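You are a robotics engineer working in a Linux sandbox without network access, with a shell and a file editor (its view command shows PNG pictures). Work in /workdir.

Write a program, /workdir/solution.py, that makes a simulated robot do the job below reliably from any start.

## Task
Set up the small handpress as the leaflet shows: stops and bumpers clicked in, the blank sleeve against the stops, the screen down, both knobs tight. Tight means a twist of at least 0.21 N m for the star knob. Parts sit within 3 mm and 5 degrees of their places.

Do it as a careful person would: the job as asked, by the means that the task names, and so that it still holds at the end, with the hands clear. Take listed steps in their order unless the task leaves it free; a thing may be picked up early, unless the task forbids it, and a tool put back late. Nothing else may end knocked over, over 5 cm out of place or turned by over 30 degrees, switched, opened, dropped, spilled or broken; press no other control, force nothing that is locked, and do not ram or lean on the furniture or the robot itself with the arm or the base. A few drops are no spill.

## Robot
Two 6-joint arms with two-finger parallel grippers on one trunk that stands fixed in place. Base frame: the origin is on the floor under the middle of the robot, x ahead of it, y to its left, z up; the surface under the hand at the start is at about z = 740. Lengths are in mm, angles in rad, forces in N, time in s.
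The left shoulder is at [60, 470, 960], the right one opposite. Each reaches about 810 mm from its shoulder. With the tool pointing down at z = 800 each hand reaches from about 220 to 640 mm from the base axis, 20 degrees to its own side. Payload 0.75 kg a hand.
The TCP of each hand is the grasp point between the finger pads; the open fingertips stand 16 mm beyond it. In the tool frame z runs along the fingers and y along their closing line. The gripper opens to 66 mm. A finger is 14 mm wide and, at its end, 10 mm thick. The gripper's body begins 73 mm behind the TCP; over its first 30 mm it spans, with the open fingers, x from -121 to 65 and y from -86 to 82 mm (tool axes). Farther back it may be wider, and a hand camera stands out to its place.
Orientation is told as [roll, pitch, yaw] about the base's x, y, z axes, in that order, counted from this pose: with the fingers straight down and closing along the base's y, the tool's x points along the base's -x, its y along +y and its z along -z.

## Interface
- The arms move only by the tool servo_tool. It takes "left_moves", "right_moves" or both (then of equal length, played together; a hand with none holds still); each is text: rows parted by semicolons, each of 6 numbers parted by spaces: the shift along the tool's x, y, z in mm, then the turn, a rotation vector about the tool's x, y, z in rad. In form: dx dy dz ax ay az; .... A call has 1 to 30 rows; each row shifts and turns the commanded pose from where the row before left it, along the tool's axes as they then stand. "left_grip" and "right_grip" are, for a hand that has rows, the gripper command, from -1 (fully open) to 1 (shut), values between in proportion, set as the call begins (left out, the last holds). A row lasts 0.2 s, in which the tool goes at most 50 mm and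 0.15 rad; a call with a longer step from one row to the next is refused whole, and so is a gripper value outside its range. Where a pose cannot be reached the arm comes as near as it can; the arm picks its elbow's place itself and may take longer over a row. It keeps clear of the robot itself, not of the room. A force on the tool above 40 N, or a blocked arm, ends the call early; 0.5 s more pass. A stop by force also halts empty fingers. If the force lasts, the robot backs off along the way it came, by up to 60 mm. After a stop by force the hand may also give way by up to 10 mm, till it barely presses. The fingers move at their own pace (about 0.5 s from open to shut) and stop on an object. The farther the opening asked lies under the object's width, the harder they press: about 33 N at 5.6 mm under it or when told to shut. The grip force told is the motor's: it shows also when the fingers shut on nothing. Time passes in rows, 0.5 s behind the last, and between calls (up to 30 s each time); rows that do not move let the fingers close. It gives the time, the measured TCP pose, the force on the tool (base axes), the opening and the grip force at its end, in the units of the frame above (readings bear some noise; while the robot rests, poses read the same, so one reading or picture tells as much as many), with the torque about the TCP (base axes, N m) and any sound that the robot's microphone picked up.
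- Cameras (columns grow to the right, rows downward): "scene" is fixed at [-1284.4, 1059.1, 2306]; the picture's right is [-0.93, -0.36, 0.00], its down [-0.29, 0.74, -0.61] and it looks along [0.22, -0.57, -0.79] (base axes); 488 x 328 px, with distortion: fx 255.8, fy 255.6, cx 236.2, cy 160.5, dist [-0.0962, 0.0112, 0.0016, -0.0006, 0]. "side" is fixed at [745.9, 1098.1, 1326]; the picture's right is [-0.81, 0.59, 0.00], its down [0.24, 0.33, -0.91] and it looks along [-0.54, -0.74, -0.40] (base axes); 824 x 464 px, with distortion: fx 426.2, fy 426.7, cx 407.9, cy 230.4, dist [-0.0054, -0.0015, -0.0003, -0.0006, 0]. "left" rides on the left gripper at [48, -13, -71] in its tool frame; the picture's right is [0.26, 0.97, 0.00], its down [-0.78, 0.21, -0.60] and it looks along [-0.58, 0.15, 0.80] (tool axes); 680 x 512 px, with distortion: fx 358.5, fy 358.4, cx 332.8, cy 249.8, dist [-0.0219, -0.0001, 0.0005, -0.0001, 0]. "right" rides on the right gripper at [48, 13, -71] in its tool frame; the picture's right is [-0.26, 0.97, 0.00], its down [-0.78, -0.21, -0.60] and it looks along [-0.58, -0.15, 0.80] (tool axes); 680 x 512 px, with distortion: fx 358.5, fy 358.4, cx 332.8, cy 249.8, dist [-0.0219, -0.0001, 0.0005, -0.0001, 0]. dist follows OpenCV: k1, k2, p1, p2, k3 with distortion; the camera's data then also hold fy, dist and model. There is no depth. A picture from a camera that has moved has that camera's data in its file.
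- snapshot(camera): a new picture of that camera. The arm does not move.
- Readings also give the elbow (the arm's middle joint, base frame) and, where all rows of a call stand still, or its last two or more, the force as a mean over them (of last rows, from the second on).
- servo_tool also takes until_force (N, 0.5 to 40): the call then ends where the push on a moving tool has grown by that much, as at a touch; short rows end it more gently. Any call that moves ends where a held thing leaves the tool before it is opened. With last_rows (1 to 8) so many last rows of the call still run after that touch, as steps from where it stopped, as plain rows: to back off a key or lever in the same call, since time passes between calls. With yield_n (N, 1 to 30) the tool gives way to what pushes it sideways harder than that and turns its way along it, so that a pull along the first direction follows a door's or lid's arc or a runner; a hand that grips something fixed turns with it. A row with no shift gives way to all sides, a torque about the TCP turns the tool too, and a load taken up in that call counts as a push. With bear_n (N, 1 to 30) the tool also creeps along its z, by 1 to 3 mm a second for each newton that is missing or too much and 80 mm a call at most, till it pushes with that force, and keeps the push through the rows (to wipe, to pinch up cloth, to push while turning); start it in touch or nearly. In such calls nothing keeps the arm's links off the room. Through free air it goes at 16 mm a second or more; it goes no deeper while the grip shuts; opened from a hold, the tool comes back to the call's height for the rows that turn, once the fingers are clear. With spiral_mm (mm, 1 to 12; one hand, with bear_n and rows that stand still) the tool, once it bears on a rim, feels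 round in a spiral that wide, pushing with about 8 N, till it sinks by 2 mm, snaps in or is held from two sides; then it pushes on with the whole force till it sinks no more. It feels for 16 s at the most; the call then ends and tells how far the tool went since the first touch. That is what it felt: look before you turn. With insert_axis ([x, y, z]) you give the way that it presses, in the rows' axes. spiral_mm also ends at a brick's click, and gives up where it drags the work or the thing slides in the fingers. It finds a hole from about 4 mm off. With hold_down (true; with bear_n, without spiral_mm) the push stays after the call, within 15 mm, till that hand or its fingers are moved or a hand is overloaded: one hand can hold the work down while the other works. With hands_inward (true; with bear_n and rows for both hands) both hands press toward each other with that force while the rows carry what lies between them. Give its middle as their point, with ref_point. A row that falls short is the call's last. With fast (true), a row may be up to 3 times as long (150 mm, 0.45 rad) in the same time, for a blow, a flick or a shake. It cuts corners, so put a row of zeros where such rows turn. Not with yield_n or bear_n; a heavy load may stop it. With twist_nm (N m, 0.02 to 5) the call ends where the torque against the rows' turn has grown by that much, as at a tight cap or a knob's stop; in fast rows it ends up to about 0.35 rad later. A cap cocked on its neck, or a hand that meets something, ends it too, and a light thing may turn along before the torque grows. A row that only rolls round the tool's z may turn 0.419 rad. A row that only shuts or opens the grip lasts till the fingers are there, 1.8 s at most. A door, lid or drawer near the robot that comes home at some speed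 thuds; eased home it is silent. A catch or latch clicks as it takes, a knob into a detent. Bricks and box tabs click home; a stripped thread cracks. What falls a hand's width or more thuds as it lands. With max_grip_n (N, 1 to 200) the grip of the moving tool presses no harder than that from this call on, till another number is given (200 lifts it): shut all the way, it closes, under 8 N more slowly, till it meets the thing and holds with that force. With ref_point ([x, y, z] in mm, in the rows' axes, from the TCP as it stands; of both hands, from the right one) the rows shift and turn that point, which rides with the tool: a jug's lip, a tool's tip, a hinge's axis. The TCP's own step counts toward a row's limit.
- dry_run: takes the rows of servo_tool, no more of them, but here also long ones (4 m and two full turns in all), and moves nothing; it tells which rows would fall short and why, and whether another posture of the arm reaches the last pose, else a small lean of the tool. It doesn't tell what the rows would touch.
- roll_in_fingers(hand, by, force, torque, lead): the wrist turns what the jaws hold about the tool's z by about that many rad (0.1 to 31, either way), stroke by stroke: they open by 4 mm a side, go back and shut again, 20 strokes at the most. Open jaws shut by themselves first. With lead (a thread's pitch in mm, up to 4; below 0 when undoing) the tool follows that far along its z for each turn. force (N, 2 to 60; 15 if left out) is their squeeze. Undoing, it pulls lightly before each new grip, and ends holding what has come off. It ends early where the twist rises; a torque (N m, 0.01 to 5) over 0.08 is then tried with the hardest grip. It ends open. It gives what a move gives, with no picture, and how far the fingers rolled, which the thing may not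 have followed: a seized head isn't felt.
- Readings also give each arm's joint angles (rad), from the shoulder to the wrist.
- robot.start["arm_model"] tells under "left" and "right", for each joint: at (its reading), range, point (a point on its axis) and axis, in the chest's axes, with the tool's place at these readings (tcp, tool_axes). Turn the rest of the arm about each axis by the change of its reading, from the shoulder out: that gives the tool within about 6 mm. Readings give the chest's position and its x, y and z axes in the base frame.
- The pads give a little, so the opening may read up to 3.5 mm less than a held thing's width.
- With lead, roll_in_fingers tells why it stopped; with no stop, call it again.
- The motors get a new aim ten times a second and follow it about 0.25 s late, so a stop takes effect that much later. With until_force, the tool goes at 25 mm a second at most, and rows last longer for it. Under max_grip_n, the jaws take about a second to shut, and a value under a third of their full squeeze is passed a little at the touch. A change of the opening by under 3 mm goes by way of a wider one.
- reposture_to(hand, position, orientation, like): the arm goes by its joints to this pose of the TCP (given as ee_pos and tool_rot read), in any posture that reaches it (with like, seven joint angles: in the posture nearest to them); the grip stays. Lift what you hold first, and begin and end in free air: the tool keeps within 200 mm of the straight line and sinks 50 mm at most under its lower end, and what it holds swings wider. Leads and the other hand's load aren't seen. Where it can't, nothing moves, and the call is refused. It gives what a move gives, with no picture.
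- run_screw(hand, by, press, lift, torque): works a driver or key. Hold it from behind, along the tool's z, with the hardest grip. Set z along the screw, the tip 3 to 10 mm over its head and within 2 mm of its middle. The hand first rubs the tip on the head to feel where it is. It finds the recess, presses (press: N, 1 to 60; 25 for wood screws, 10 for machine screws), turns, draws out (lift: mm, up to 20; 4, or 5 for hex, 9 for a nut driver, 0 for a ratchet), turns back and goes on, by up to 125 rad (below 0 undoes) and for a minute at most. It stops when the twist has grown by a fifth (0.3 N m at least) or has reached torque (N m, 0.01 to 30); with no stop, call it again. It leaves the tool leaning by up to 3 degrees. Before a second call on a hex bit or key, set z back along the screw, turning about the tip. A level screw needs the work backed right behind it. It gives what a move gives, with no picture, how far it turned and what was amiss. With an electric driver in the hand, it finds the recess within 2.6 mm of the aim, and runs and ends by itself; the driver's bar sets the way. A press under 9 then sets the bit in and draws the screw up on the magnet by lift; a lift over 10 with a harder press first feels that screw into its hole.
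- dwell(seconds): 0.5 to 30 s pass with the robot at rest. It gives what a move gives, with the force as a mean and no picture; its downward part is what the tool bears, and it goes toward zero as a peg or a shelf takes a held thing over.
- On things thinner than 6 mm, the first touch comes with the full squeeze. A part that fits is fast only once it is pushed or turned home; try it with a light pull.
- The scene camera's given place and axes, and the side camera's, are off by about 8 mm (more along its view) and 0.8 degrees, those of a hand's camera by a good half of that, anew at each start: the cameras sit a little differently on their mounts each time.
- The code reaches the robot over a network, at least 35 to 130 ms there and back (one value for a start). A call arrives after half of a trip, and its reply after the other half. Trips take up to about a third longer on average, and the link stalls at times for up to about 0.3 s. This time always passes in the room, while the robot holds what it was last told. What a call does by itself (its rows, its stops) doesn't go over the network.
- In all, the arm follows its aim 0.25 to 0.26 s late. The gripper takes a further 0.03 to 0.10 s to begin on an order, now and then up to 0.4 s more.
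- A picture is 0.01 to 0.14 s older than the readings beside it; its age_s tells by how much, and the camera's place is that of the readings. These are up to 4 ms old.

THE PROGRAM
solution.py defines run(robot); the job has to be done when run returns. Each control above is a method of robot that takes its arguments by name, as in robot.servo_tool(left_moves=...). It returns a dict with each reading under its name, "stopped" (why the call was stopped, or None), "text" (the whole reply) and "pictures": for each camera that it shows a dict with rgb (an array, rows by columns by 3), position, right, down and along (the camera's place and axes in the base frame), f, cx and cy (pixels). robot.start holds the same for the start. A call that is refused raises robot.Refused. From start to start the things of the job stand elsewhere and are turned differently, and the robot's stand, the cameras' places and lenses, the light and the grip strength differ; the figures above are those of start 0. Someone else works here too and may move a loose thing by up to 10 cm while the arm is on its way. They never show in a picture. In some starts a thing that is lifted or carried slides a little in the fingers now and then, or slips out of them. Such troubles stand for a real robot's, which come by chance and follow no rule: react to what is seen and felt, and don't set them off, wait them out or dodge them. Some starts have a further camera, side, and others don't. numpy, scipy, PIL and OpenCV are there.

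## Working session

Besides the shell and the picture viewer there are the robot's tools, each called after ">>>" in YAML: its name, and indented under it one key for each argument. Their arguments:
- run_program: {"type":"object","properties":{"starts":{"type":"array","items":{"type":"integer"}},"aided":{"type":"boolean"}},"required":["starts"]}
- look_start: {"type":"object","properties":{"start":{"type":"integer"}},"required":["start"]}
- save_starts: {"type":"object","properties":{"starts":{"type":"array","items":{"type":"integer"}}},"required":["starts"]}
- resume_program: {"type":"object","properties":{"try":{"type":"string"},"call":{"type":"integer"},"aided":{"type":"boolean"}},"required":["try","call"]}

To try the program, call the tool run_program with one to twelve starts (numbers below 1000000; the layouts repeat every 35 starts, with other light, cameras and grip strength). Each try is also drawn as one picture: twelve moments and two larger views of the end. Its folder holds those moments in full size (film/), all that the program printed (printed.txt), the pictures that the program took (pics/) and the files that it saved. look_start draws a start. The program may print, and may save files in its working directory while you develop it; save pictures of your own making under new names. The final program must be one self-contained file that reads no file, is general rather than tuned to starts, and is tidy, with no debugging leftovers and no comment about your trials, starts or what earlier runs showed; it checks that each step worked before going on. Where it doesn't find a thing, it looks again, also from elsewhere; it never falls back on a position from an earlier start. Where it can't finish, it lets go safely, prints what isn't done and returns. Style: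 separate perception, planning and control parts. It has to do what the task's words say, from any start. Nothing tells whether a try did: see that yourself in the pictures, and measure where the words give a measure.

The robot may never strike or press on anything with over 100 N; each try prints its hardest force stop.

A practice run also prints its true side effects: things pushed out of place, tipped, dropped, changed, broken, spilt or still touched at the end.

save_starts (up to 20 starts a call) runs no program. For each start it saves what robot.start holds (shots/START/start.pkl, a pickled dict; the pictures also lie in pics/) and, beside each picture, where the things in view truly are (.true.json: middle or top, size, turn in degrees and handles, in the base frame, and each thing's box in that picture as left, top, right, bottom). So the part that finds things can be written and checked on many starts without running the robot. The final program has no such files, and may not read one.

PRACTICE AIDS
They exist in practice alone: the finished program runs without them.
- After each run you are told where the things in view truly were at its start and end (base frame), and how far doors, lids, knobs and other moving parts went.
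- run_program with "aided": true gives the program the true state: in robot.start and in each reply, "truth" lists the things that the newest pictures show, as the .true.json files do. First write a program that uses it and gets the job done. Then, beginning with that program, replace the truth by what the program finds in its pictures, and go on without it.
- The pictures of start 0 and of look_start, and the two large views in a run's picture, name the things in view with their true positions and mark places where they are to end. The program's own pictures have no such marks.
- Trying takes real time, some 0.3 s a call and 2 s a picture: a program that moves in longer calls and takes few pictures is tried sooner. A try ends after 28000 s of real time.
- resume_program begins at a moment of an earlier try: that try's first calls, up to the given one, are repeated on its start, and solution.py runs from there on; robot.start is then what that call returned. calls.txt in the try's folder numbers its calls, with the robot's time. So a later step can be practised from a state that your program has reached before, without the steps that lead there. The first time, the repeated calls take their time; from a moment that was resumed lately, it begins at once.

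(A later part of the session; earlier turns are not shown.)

```bash
cd /workdir; export OMP_NUM_THREADS=1 OPENBLAS_NUM_THREADS=1
(python3 exp/f5.py 051_start2 051_start3 051_start6 051_start9 051_start10 051_start11 051_start13 051_start14 051_start18 051_start19 051_start20 051_start21 > v/f5a.txt 2>&1 &) ; (python3 exp/f5.py 052_start22 052_start24 052_start25 052_start26 052_start27 052_start28 052_start30 052_start31 052_start32 052_start33 052_start34 > v/f5b.txt 2>&1 &) ; cat src/00_head.py src/10_geometry.py src/20_shapes.py src/21_hand.py
```

```text
"""Set up the sleeve handpress in the order of its leaflet.

Parts of this file: geometry and kinematics, models of the things, perception,
planning, control, and the steps of the job. Lengths are in mm, angles in rad,
and poses are 4 x 4 matrices in the base frame unless a name says otherwise.
"""
import contextlib
import copy
import functools
import itertools

import cv2
import numpy as np
from scipy import sparse
from scipy.sparse.linalg import spsolve
from scipy.spatial import ConvexHull, cKDTree
from scipy.spatial.transform import Rotation

cv2.setNumThreads(1)

HANDS = ("left", "right")
DEG = np.pi / 180
X, Y, Z = np.eye(3)


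class Failure(Exception):
    """A step did not work out."""


TROUBLES = (Failure, ValueError, cv2.error)     # the last two come of pictures that show too little


# ----------------------------------------------------------------------------
# Geometry
# ----------------------------------------------------------------------------

def unit(v):
    v = np.asarray(v, float)
    return v / np.maximum(np.linalg.norm(v, axis=-1, keepdims=True), 1e-12)


def wrap(angle):
    return (angle + np.pi) % (2 * np.pi) - np.pi


def rot(vector):
    return cv2.Rodrigues(np.asarray(vector, float))[0]


def rotvec(R):
    return Rotation.from_matrix(R[:3, :3]).as_rotvec()


def pose(p=(0, 0, 0), R=None):
    T = np.eye(4)
    T[:3, 3] = p
    if R is not None:
        T[:3, :3] = R
    return T


def level(x, y, z, yaw=0.0):
    return pose((x, y, z), rot(Z * yaw))


def inverse(T):
    return pose(-T[:3, :3].T @ T[:3, 3], T[:3, :3].T)


def carry(T, points):
    return np.asarray(points, float) @ T[:3, :3].T + T[:3, 3]


def shifted(T, shift):
    return pose(T[:3, 3] + shift, T[:3, :3])


def turned(T, vector, point):
    """T turned by a rotation vector about a point."""
    R = rot(vector)
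    return pose(point + R @ (T[:3, 3] - point), R @ T[:3, :3])


def nudged(T, twist):
    """T shifted by twist[:3] and turned about its own origin by twist[3:]."""
    return pose(T[:3, 3] + twist[:3], rot(twist[3:]) @ T[:3, :3])


def twist_between(A, B):
    return np.r_[B[:3, 3] - A[:3, 3], rotvec(B[:3, :3] @ A[:3, :3].T)]


def yaw_of(T):
    return np.arctan2(T[1, 0] - T[0, 1], T[0, 0] + T[1, 1])


def tilt_of(T):
    return np.arccos(np.clip(T[2, 2], -1, 1))


def gap(A, B):
    return np.linalg.norm(A[:3, 3] - B[:3, 3])


class Convex:
    """A convex solid: the points with normals @ point <= limits."""

    def __init__(self, corners):
        hull = ConvexHull(corners)
        planes = np.unique(np.round(hull.equations, 5), axis=0)
        self.normals, self.limits = planes[:, :3], -planes[:, 3]
        self.corners = hull.points[hull.vertices]

    def distance(self, points):
        """Height of points over the nearest face; below zero inside."""
        return (points @ self.normals.T - self.limits).max(-1)

    def hides(self, points, eye, grow=-0.2):
        """Which points does the solid cover, seen from the eye?"""
        start = self.normals @ eye - self.limits - grow
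        slope = (points - eye) @ self.normals.T
        cross = -start / np.where(np.abs(slope) < 1e-9, 1e-9, slope)
        enter = np.where(slope <= -1e-9, cross, 0).max(1)
        leave = np.where(slope > -1e-9, cross, 1).min(1)
        return enter < leave


# ----------------------------------------------------------------------------
# Kinematics
# ----------------------------------------------------------------------------

class Chain:
    """A six-joint arm whose last three axes meet in the wrist."""

    JOINTS = [0, 1, 3, 4, 5, 6]

    def __init__(self, model, chest):
        T = np.eye(4)
        axes, points = [], []
        for j in self.JOINTS:
            axis, point = np.array(model["axis"][j]), np.array(model["point"][j])
            axes.append(T[:3, :3] @ axis)
            points.append(carry(T, point))
            T = T @ turned(np.eye(4), -unit(axis) * model["at"][j], point)
        self.sign = np.sign(axes[0][2])
        self.shoulder = points[1] + chest
        self.upper = (points[2] - points[1]) * [1, 0, 1]
        self.forearm = np.linalg.norm(points[4] - points[2])
        self.hand = np.linalg.norm(carry(T, model["tcp"]) - points[4])
        self.low, self.high = np.array(model["range"])[self.JOINTS].T

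    def joints(self, q):
        """Axes and points of the joints, and the tool's pose."""
        R, point, axes, points = np.eye(3), self.shoulder, [], []
        links = (0 * Z, self.upper, self.forearm * Z, 0 * Z, 0 * Z, self.hand * Z)
        for angle, axis, link in zip(q, (self.sign * Z, Y, Y, self.sign * Z, Y, self.sign * Z), links):
            axes.append(R @ axis)
            points.append(point)
            R = R @ rot(axis * angle)
            point = point + R @ link
        return np.array(axes), np.array(points), pose(point, R)

    def forward(self, q):
        return self.joints(q)[2]

    def jacobian(self, q, point):
        """Shift of a point that rides with the tool, and its turn, per joint."""
        axes, points, _ = self.joints(q)
        return np.c_[np.cross(axes, point - points), axes].T

    def solve(self, T):
        """Joint angles with the elbow up and the wrist bent down, for one pose or many; NaN out of reach."""
        x, y, z = np.moveaxis(T[..., :3, 3] - self.hand * T[..., :3, 2] - self.shoulder, -1, 0)
        upper, kink = np.linalg.norm(self.upper), np.arctan2(self.upper[0], self.upper[2])
        cosine = (x * x + y * y + z * z - upper ** 2 - self.forearm ** 2) / (2 * upper * self.forearm)
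        bend, waist = np.arccos(np.where(np.abs(cosine) <= 1, cosine, np.nan)), np.arctan2(y, x)
        lift = (np.arctan2(np.hypot(x, y), z) - kink
                - np.arctan2(self.forearm * np.sin(bend), upper + self.forearm * cosine))
        side = np.stack([-np.sin(waist), np.cos(waist), 0 * waist], -1)
        slope = (lift + bend + kink)[..., None]
        along = np.cross(side, Z) * np.sin(slope) + Z * np.cos(slope)
        M = np.stack([np.cross(side, along), side, along], -2) @ T[..., :3, :3]
        return np.stack([self.sign * waist, lift, bend + kink, self.sign * np.arctan2(M[..., 1, 2], M[..., 0, 2]),
                         np.arccos(np.clip(M[..., 2, 2], -1, 1)),
                         self.sign * np.arctan2(M[..., 2, 1], -M[..., 2, 0])], -1)


DOWN = np.diag([-1.0, 1.0, -1.0])


def tool_axes(heading, tilt=0.0, roll=0.0):
    """Fingers down, then tilted toward the heading, then rolled about themselves."""
    return rot(Z * heading) @ rot(-Y * tilt) @ DOWN @ rot(Z * roll)


# ----------------------------------------------------------------------------
# Models of the things
# ----------------------------------------------------------------------------

def rectangle(x0, x1, y0, y1):
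    return np.array([[x0, y0], [x1, y0], [x1, y1], [x0, y1]], float)


def circle(radius, centre=(0, 0), count=20):
    angles = np.arange(count) * 2 * np.pi / count
    return np.c_[np.cos(angles), np.sin(angles)] * np.reshape(radius, (-1, 1)) + centre


def raised(outline, z):
    return np.c_[outline, np.full(len(outline), float(z))]


class Shape:
    """Convex solids, and points on the edges that a camera can see on them."""

    def __init__(self, step):
        self.step = step
        self.solids = []
        self.edges = np.zeros((0, 4, 3))    # point, tangent, normals of the two faces
        self.sharp = np.zeros(0, bool)      # the others show only as a silhouette

    def edge(self, a, b, first, second, sharp=True, count=None):
        count = count or max(1, int(round(np.linalg.norm(b - a) / self.step)))
        rows = [[a + (b - a) * (i + 0.5) / count, unit(b - a), first, second] for i in range(count)]
        self.edges = np.concatenate([self.edges, rows])
        self.sharp = np.r_[self.sharp, [sharp] * count]
        return self

    def mark(self, outline, z, facing=Z):
        """An outline that lies in a face, such as the rim of a hole."""
        points = raised(outline, z)
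        for a, b in zip(points, np.roll(points, -1, 0)):
            self.edge(a, b, facing, facing)
        return self

    def solid(self, outline, z0, z1):
        self.solids.append(Convex(np.r_[raised(outline, z0), raised(outline, z1)]))
        return self

    def prism(self, outline, z0, z1, foot=True, core=None):
        """An upright prism; core is the convex part of an outline that is not convex."""
        low, high = raised(outline, z0), raised(outline, z1)
        sides = unit(np.cross(np.roll(low, -1, 0) - low, Z))
        for i, side in enumerate(sides):
            j = (i + 1) % len(sides)
            self.edge(high[i], high[j], Z, side)
            if foot:
                self.edge(low[i], low[j], -Z, side)
            self.edge(low[j], high[j], side, sides[j], sharp=side @ sides[j] < 0.5)
        return self.solid(outline if core is None else core, z0, z1)

    def lathe(self, profile, sharp, count=20, stretch=(0, 0)):
        """A convex turned part, given by radii and heights from below; sharp lists the rings that stand out.

        Its quarters may be pulled apart by twice the stretch, to make a rounded block.
        """
        spokes = circle(1, count=count) @ rot(Z * np.pi / count)[:2, :2]
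        rings = [raised(radius * spokes + np.sign(spokes) * stretch, z) for radius, z in profile]
        faces = [unit(np.cross(np.roll(low, -1, 0) - low, high - low)) for low, high in zip(rings, rings[1:])]
        faces = [np.tile(-Z, (count, 1)), *faces, np.tile(Z, (count, 1))]
        for k, ring in enumerate(rings):
            for i in range(count):
                j = (i + 1) % count
                self.edge(ring[i], ring[j], faces[k][i], faces[k + 1][i], sharp=k in sharp)
                if k and profile[k][1] - profile[k - 1][1] > 2:
                    self.edge(rings[k - 1][j], ring[j], faces[k][i], faces[k][j], sharp=False)
        self.solids.append(Convex(np.concatenate(rings)))
        return self

    def corners(self):
        return np.concatenate([solid.corners for solid in self.solids])

    def distance(self, points):
        return np.min([solid.distance(points) for solid in self.solids], 0)

    def boxes(self):
        return np.array([(solid.corners.min(0), solid.corners.max(0)) for solid in self.solids])

    def in_the_way(self, points, eye):
        """The solids that may cover some of the points, seen from an eye."""
        low, high = points.min(0), points.max(0)
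        sight = eye - (low + high) / 2 + 1e-6
        ends = (self.boxes - (low + high) / 2 + np.array([low - high, high - low]) / 2) / sight
        enter, leave = ends.min(1).max(1), ends.max(1).min(1)
        return itertools.compress(self.solids, np.maximum(enter, 0) < np.minimum(leave, 1))

    def facing(self, eye):
        """Which edge points are turned toward an eye, given in the shape's frame."""
        sight = unit(eye - self.edges[:, 0])
        first, second = (self.edges[:, 2] * sight).sum(1), (self.edges[:, 3] * sight).sum(1)
        return np.where(self.sharp, np.maximum(first, second) > 0.12, first * second < 0)

    def from_above(self, T, most=75):
        """Points and tangents of the edges that show from above at a pose."""
        eye, tangents = carry(inverse(T), T[:3, 3] + 5000 * Z), self.edges[:, 1] @ T[:3, :3].T
        shown = self.facing(eye) & (np.abs(tangents[:, 2]) < 0.7)
        for solid in self.solids:
            shown &= ~solid.hides(self.edges[:, 0], eye)
        index = np.flatnonzero(shown)[::shown.sum() // most + 1]
        return carry(T, self.edges[index, 0]), tangents[index]


def assembly(parts):
    """One shape made of several, each at its pose."""
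    whole = Shape(None)
    for shape, T in parts:
        edges = shape.edges @ T[:3, :3].T
        edges[:, 0] += T[:3, 3]
        whole.edges, whole.sharp = np.r_[whole.edges, edges], np.r_[whole.sharp, shape.sharp]
        whole.solids += [Convex(carry(T, solid.corners)) for solid in shape.solids]
    return whole


# A finger as it looks, and the block that its end needs room for; y is counted outward from the pad.
FINGER = [
    Convex([[-2.4, 0, 16.6], [7.7, 0, 17.6], [-2.4, 2, 16.6], [7.7, 2, 17.6], [-14, 2.5, -15], [17, 1.5, -15],
            [-11, 14, -15], [14, 16, -15]]),
    Convex([[-14, 2.5, -15], [17, 1.5, -15], [-11, 14, -15], [14, 16, -15], [-30, 6, -60], [30, 1, -50],
            [-26, 34, -60], [26, 32, -45], [26, 1, -39]]),
    Convex([[26, 1, -39], [26, 42, -39], [28, 1, -50], [28, 56, -50], [34, 4, -62], [34, 56, -62], [34, 4, -75],
            [34, 56, -75], [-30, 6, -60], [-30, 6, -75], [-26, 56, -60], [-26, 56, -75], [14, 42, -39]]),
]
FINGER_END = Convex(list(itertools.product((-7, 7), (0, 10), (-15, 16.4))))
# The body of the right hand; that of the left one is its mirror image.
BODY = [Convex(list(itertools.product(*spans))) for spans in (
    ((-36, 36), (-86, 86), (-103, -73)),        # the rail of the fingers
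    ((-121, -36), (-25, 25), (-115, -73)),      # the bracket
    ((36, 65), (-2, 28), (-105, -68)),          # the camera
    ((-42, 42), (-40, 40), (-225, -103)))]      # the wrist
# Corners of the line that a finger's silhouette follows in its own camera.
FINGER_LINE = np.array([[-20.13, 4.94, -33.4], [-2.27, -0.02, 16.62], [7.69, 0.36, 18.1], [12.19, 11.91, -5.9]])
FINGERTIP = np.array([0.0, 0.0, 16.4])
FULL_OPENING = 66.0
TRUNK = 168.0   # the robot keeps its hands about this far ahead of its middle
```

```bash
cd /workdir; cat src/22_parts.py src/35_scene.py
```

```text
TABLE, BED_HEIGHT = 740.0, 30.0
WORKSPACE = np.array([[220.0, -660.0], [780.0, 660.0]])

# Places on the bed, whose frame lies in the middle of its top with x toward the hinge.
RECESS = (-10.0, 25.0)
STOP_HOLES = [(75.0, 58.5), (-95.0, 58.5), (-146.6, 25.0)]
BUMPER_HOLES = [(-154.0, 89.0), (-154.0, -39.0)]
STUDS = [(139.0, 73.0), (139.0, -23.0)]
SLOT = (-60.0, -90.0)
NOTCH = (-10.0, -10.5)
SPARE_SPOTS = [(50.0, -85.0), (-148.0, -88.0)]
SCREEN_SEAT = level(-5, 25, 6)
HINGE_TOP, STUD_TOP, STEM = 6.0, 41.0, 8.0


def bed_shape():
    shape = Shape(8).prism(rectangle(-180, 180, -120, 120), -30, 0, foot=False)
    shape.solids.clear()
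    shape.solid(rectangle(-180, 180, -120, 120), -30, -9)
    for block in ((-180, -136.5, -120, 120), (116.5, 180, -120, 120), (-137, -30, 50.5, 120), (10, 117, 50.5, 120),
                  (-137, -30, -120, -0.5), (10, 117, -120, -0.5), (-31, 11, 71, 120), (-31, 11, -120, -21)):
        shape.solid(rectangle(*block), -10, 0)
    half = np.array([[-126.5, 25.5], [-20, 25.5], [-20, 46], [20, 46], [20, 25.5], [126.5, 25.5]])
    shape.mark(np.r_[half, -half] + RECESS, 0)
    for hole in STOP_HOLES:
        shape.mark(circle(4, hole, 12), 0).mark(circle(7, hole, 12), 0)
    for hole in BUMPER_HOLES:
        shape.mark(circle(5, hole, 12), 0)
    shape.prism(rectangle(-118, -2, -104, -76), 0, 12).mark(rectangle(-108, -12, -94, -86), 12)
    shape.mark(rectangle(122, 163, -50, 100), HINGE_TOP).solid(rectangle(122, 163, -50, 100), 0, HINGE_TOP)
    shape.solid(rectangle(163, 178, -50, 100), 0, 13)
    shape.step = 4
    for stud in STUDS:
        shape.prism(circle(3, stud, 12), HINGE_TOP, STUD_TOP, foot=False)
    return shape


def tray_shape():
    shape = Shape(8).prism(rectangle(-170, 170, -128, 128), -8, 0, foot=False)
    shape.prism(rectangle(-150, 90, 96, 112), 0, 12.5).prism(rectangle(18, 38, -50, 70), 0, 10)
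    shape.prism(rectangle(111, 139, -46, 74), 0, 19)
    for x in (-85, 85):
        shape.prism(rectangle(x - 6, x + 6, -128, -66), 0, 10)
    return shape


def board_shape():
    shape = Shape(8).prism(rectangle(-170, 170, -130, 130), -8, 0, foot=False)
    for x in (-100, 100):
        shape.prism(rectangle(x - 6, x + 6, -120, 120), 0, 10)
    return shape


def screen_shape():
    shape = Shape(8).prism(rectangle(-160, 160, -80, 80), 0, 20).mark(rectangle(-138, 128, -58, 58), 20)
    shape.solids.clear()
    for bar in ((-160, -138, -80, 80), (128, 160, -80, 80), (-139, 129, 58, 80), (-139, 129, -80, -58)):
        shape.solid(rectangle(*bar), 0, 20)
    shape.solid(rectangle(-139, 129, -59, 59), 0, 1)
    return shape.mark(circle(3.8, (144, 48), 10), 20).mark(circle(3.8, (144, -48), 10), 20)


def peg_shape(head, height, stem):
    shape = Shape(3).lathe([(head, 0), (head, height - 0.8), (head - 0.7, height)], (0, 2))
    return shape.lathe([(stem - 0.8, -STEM), (stem, 0.8 - STEM), (stem, 0)], (0, 2), 12)


def knob_shape():
    star = circle(14.6 + 1.74 * np.cos(np.arange(36) * np.pi / 3), count=36)
    return Shape(3).prism(star, 11, 23, core=circle(14.6, count=12)).prism(circle(7.5, count=12), 0, 11)


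def jaw_shape():
    shape = Shape(3).prism(rectangle(-15, 21.3, -21, 21), 0, 8).prism(rectangle(17.6, 21.3, -21, 21), -8, 0)
    return shape.mark(circle(3.4, count=12), 8)


def squeegee_shape():
    handle = [(3.6, 18), (3.6, 70), (3.1, 71.8), (1.8, 73.1), (0.3, 73.6)]
    return Shape(5).lathe(handle, (0,), 12, (42.1, 5.5)).prism(rectangle(-47, 47, -3, 3), 0, 18)


class Kind:
    """A sort of thing, with its shape.

    Fold is how many turns about its z leave it the same (0: any), drop how far over its seat it may be let go,
    and squeeze the hardest grip that it gets. Rests are the tilts, in degrees, at which it can lie. Colour tells
    by lightness, redness and yellowness whether a spot may belong to it, and sure is the merit that a find needs.
    """

    def __init__(self, name, shape, fold=1, drop=0.0, squeeze=200, rests=(0,), colour=None, sure=0.52):
        self.name, self.shape, self.fold, self.drop, self.squeeze = name, shape, fold, drop, squeeze
        self.rests, self.colour, self.sure = np.array(rests) * DEG, colour, sure

    def twins(self, T, count=24):
        """The poses that cannot be told from T."""
        count = self.fold or count
        if not self.fold and abs(T[2, 2]) < 0.98:
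            T = T @ level(0, 0, 0, np.arctan2(T[2, 1], T[2, 0]))
        return [T @ level(0, 0, 0, 2 * np.pi * k / count) for k in range(count)]

    def alike(self, A, B):
        """Are two poses turned in about the same way?"""
        M = A[:3, :3].T @ B[:3, :3]
        if not self.fold:
            return M[2, 2] > 0.88
        return M[2, 2] + (abs if self.fold == 2 else float)(M[0, 0] + M[1, 1]) > 2.75


def is_red(light, red, yellow):
    return red > 0.35


def is_green(light, red, yellow):
    return red < -0.22


def is_black(light, red, yellow):
    return (light < -0.15) & (red < 0.03) & (yellow < -0.02)


def is_white(light, red, yellow):
    return (light > 0.1) & (red < 0.03) & (yellow < -0.02)


BED = Kind("bed", bed_shape(), sure=0.45)
TRAY = Kind("tray", tray_shape(), sure=0.45)
BOARD = Kind("board", board_shape(), fold=2, sure=0.45)
PLATEN = Kind("platen", Shape(8).prism(rectangle(-126, 126, -25, 25), 0, 9), fold=2, drop=1, colour=is_green)
STOP = Kind("stop", peg_shape(11, 5, 3.9), fold=0, drop=4, rests=(0, 48, 180), colour=is_red)
BUMPER = Kind("bumper", peg_shape(10, 6, 4.8), fold=0, drop=4, rests=(0, 57, 180), colour=is_black)
SLEEVE = Kind("sleeve", Shape(8).prism(rectangle(-125, 125, -22, 22), 0, 3, foot=False), fold=2, drop=5, squeeze=12,
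              colour=is_white)
SCREEN = Kind("screen", screen_shape())
JAW = Kind("jaw", jaw_shape(), drop=3, rests=(0, -14, -28, 180))
KNOB = Kind("knob", knob_shape(), fold=0, rests=(0, 54, 180), colour=is_black)
SQUEEGEE = Kind("squeegee", squeegee_shape(), fold=2, sure=0.38)
JAW_ON_STUD = jaw_shape().prism(circle(3, count=16), 8, 15, foot=False)

# What lies about at first, in the order in which it is sought: how many, and how high over the table.
LOW, ANY_HEIGHT = range(0, 19, 3), range(0, 73, 3)
STOCK = [(SCREEN, 1, [18]), (PLATEN, 1, [18]), (SLEEVE, 1, [18]), (SQUEEGEE, 1, [11]), (TRAY, 1, [0]), (BOARD, 1, [0]),
         (KNOB, 2, LOW), (JAW, 2, LOW), (STOP, 3, LOW), (BUMPER, 2, LOW)]

# The leaflet's steps in their order: each part, and its seat in the bed's frame.
LEAFLET = [(PLATEN, level(*RECESS, -9)),
           *[(STOP, level(*hole, 0)) for hole in STOP_HOLES],
           *[(BUMPER, level(*hole, 0)) for hole in BUMPER_HOLES],
           (SLEEVE, level(-10.6, 25.5, 0)),
           (SCREEN, SCREEN_SEAT),
           *[(JAW, level(*stud, 26)) for stud in STUDS],
           *[(KNOB, level(*stud, 34)) for stud in STUDS],
           (SQUEEGEE, level(*SLOT, -6))]


class Thing:
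    """One thing on the table or in a hand."""

    def __init__(self, kind, T):
        self.kind, self.pose = kind, T
        self.seat = None        # its pose in the bed's frame, once it is fitted
        self.home = T[:3, 3]    # where it was at first
        self.fresh = False      # has it just been sought anew, after a doubt?

    @property
    def shape(self):
        return self.kind.shape

    @property
    def place(self):
        return self.pose[:3, 3]

    def carries(self, other):
        """Does another thing lie over this board?"""
        low, high = self.shape.boxes[:, 0].min(0), self.shape.boxes[:, 1].max(0)
        place = carry(inverse(self.pose), other.place)
        return np.all((low[:2] < place[:2]) & (place[:2] < high[:2]))


# ----------------------------------------------------------------------------
# Perception: the things on the table
# ----------------------------------------------------------------------------

def fit_in_hand(kind, G, view, rough):
    """The pose of a held thing in the tool's frame, starting from G, and how well the hand's picture confirms it.

    The picture hardly tells a shift along its line of sight; that is inferred where the thing has slid downward.
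    """
    own = copy.copy(view)
    own.pose = view.eye.mount
    sight, pivot = unit(FINGERTIP - own.origin), 0.05 if kind.fold else 0.01

    def fitted(start, slack, reaches, penalty):
        T = fit_shape(kind.shape, start, [own], slack, (), reaches, sight)
        return agreement(kind.shape, T, [own])[0] - penalty, T

    first = fitted(G, (2, 2, 2, 0.1, 0.1, 0.2) if rough else (2, 0.3, 2, 0.01, pivot, 0.02), (10, 6, 4, 2, 2), 0.0)
    if first[0] > 0.55 and gap(first[1], G) < 1.5:
        return first[::-1]
    across = unit(np.cross(Y, sight))
    merit, T = max([first] + [
        fitted(shifted(turned(G, angle * Y, FINGERTIP - 4 * Z), way * across), (2, 0.3, 2, 0.01, 0.1, 0.02), (8, 4, 2),
               0.06 + 0.08 * abs(angle) + 0.004 * abs(way))
        for angle in (0, -0.07, 0.07, -0.15, 0.15, -0.35, 0.35, -0.6, 0.6) for way in (0, -3, 3, -6, 6, -10, 10)],
        key=lambda fit: fit[0])
    down, shift = -view.tool[2, :3], (carry(T @ inverse(G), FINGERTIP) - FINGERTIP) @ across
    slip = shift * (down @ across) / ((down @ across) ** 2 + 0.05)
    if abs(shift) > 1.5 and slip > 2.5:
        merit, T = fitted(shifted(T, min(slip, 7) * (down @ sight) * sight), (2, 0.3, 2, 0.01, 0.05, 0.02), (4, 2), 0)
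    return T, merit


class Scene:
    """What is known of the things on the table."""

    def __init__(self):
        self.things = []
        self.bed = None
        self.table, self.tone = TABLE, None     # the table's height, and the middle tones of all on it

    def find_bed(self, relief):
        """Make a first find of the bed. Returns its pose."""
        self.tone = np.median(relief.tones(TABLE + 10).reshape(-1, 3), 0)
        poses = search(BED, relief, [], Ground([], TABLE), self.tone, [0])
        if not poses:
            raise Failure("the bed of the press is not to be seen")
        return level(*poses[0][:3, 3], yaw_of(poses[0]))

    def set_bed(self, T):
        self.bed, self.table = Thing(BED, T), T[2, 3] - BED_HEIGHT
        self.things[:] = [self.bed]

    def take_stock(self, relief, anywhere=False):
        """Seek the things that are not known yet. Returns the kinds of which some are still missing."""
        for kind, count, rises in STOCK:
            count -= len(self.all(kind))
            if count:
                hints = [level(*carry(platen.pose, side * 97 * Y)[:2], self.table + 8, yaw_of(platen.pose))
                         for platen in self.all(PLATEN) for side in (1, -1) if kind is BOARD]
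                rises = ANY_HEIGHT if anywhere and max(rises) else rises
                poses = search(kind, relief, self.things, Ground(self.things, self.table), self.tone, rises, count, hints)
                self.things += [Thing(kind, T) for T in poses]
        return [kind for kind, count, _ in STOCK if len(self.all(kind)) < count]

    def apart_from(self, thing):
        """All things but one, and but those that ride on it."""
        return [other for other in self.things
                if other is not thing and (thing is not self.bed or other.seat is None)]

    def put(self, thing, T):
        """Note where a thing is; the bed and the tray take along what lies on them."""
        if thing is self.bed:
            self.move_bed(level(*T[:3, 3], yaw_of(T)))
        elif thing.kind is TRAY:
            change = level(*T[:2, 3], thing.place[2], yaw_of(T)) @ inverse(thing.pose)
            for other in list(filter(thing.carries, self.things)):
                other.pose = change @ other.pose
        else:
            thing.pose = T

    def looks(self, thing):
        """The kind of a thing; the bed's takes in the parts that are fitted to it."""
        if thing is not self.bed:
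            return thing.kind
        fitted = [(other.shape, other.seat) for other in self.things if other.seat is not None]
        return Kind(BED.name, assembly([(BED.shape, np.eye(4)), *fitted]), sure=BED.sure)

    def recognise(self, thing, views, hints):
        """Try some guesses at where a thing is. Returns whether one of them holds."""
        kind = self.looks(thing)
        if kind is KNOB:
            hints = [T @ level(0, 0, 0, yaw * DEG) for T in hints for yaw in (0, 20, 40)]
        merit, T = max((judge(kind, T, views, self.apart_from(thing)) for T in hints), key=lambda fit: fit[0])
        log("  recognise", thing.kind.name, "%.2f" % merit, twist_between(hints[0], T) * [1, 1, 1, 57, 57, 57])
        if merit > kind.sure:
            self.put(thing, T)
        return merit > kind.sure

    def seek(self, thing, views, low, high, hints):
        """Seek a thing between two corners on the table. Returns whether it is found."""
        known = self.apart_from(thing)
        relief = Relief(views, np.maximum(low, WORKSPACE[0]), np.minimum(high, WORKSPACE[1]))
        rises = [0] if thing.kind in (BED, TRAY, BOARD) else ANY_HEIGHT
        poses = search(self.looks(thing), relief, known, Ground(known, self.table), self.tone, rises, 1, hints)
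        if poses:
            self.put(thing, poses[0])
        return bool(poses)

    def all(self, kind):
        return [thing for thing in self.things if thing.kind is kind]

    def loose(self, kind):
        return [thing for thing in self.all(kind) if thing.seat is None]

    def others(self, thing):
        """The shapes that may hide a thing."""
        return [(other.shape, other.pose) for other in self.things
                if other is not thing and gap(other.pose, thing.pose) < 320]

    def refit(self, thing, views, slack, reaches=(10, 6, 4, 2, 2)):
        """Move a thing onto its edges in some views. Returns how well it then agrees with them."""
        others = self.others(thing)
        thing.pose = fit_shape(thing.shape, thing.pose, views, slack, others, reaches)
        return agreement(thing.shape, thing.pose, views, others)[0]

    def refit_resting(self, thing, views):
        """Refit a thing that can only have slid or turned on what it lies on. Returns how well it is confirmed."""
        smooth = thing.kind in (STOP, BUMPER) and abs(thing.pose[2, 2]) > 0.98
        self.refit(thing, views, (3, 3, 0.15, 0.003, 0.003, 0.001 if smooth else 0.06))
        return confirmation(thing.shape, thing.pose, views, self.others(thing))

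    def move_bed(self, T):
        self.bed.pose = T
        for thing in self.things:
            if thing.seat is not None:
                thing.pose = T @ thing.seat

    def refit_bed(self, views):
        """Find the bed anew in some views, since it slides rather easily. Returns False if they speak against it."""
        bed, before = self.bed, self.bed.pose
        bed.pose = level(*bed.place[:2], self.table + BED_HEIGHT, yaw_of(bed.pose))
        score = self.refit(bed, views, (2.5, 2.5, 0.7, 0.002, 0.002, 0.017), (8, 5, 3, 2))
        log("  bed", twist_between(before, bed.pose) * [1, 1, 1, 57, 57, 57], "%.2f" % score)
        self.move_bed(bed.pose if score > 0.4 else before)
        return score > 0.4 or agreement(bed.shape, before, views, self.others(bed))[1] < 80

    def anchor(self, view):
        """Correct the pose of a view, so that it shows the bed just where that is taken to be."""
        bed = self.bed
        seen = fit_shape(bed.shape, bed.pose, [view], (1, 1, 1, 0.003, 0.003, 0.004), self.others(bed), (4, 2, 2))
        log("   anchor", twist_between(bed.pose, seen) * [1, 1, 1, 57, 57, 57])
        view.pose = bed.pose @ inverse(seen) @ view.pose

    def find_stud(self, near, views):
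        """The foot of the free part of a stud, going by the jaw that sits on it, and how well the views agree."""
        jaw = min(self.all(JAW), key=lambda thing: gap(thing.pose, near))
        others = [pair for pair in self.others(jaw) if pair[0] is not BED.shape]
        fits = [fit_shape(JAW_ON_STUD, shifted(jaw.pose, (x, y, 0)), views, (3, 3, 0.05, 0.005, 0.005, 0.06), others,
                          (10, 6, 4, 2, 2)) for x, y in ((0, 0), *circle(3.5, count=6))]
        score, T = max(((agreement(JAW_ON_STUD, T, views, others)[0], T) for T in fits), key=lambda pair: pair[0])
        log("   stud", twist_between(jaw.pose, T) * [1, 1, 1, 57, 57, 57], "%.2f" % score)
        return carry(T, 8 * Z), score

    def miss(self, thing, seat):
        """The twist from a seat to a thing's pose, along the bed's axes."""
        local = inverse(self.bed.pose) @ thing.pose
        twist = min((twist_between(seat, twin) for twin in thing.kind.twins(local)), key=lambda t: t[3:] @ t[3:])
        return twist * [1, 1, 1, 1, 1, bool(thing.kind.fold)]

    def settle(self, thing, seat):
        """Note a thing as fitted to the bed."""
        thing.seat, thing.pose = seat, self.bed.pose @ seat
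```

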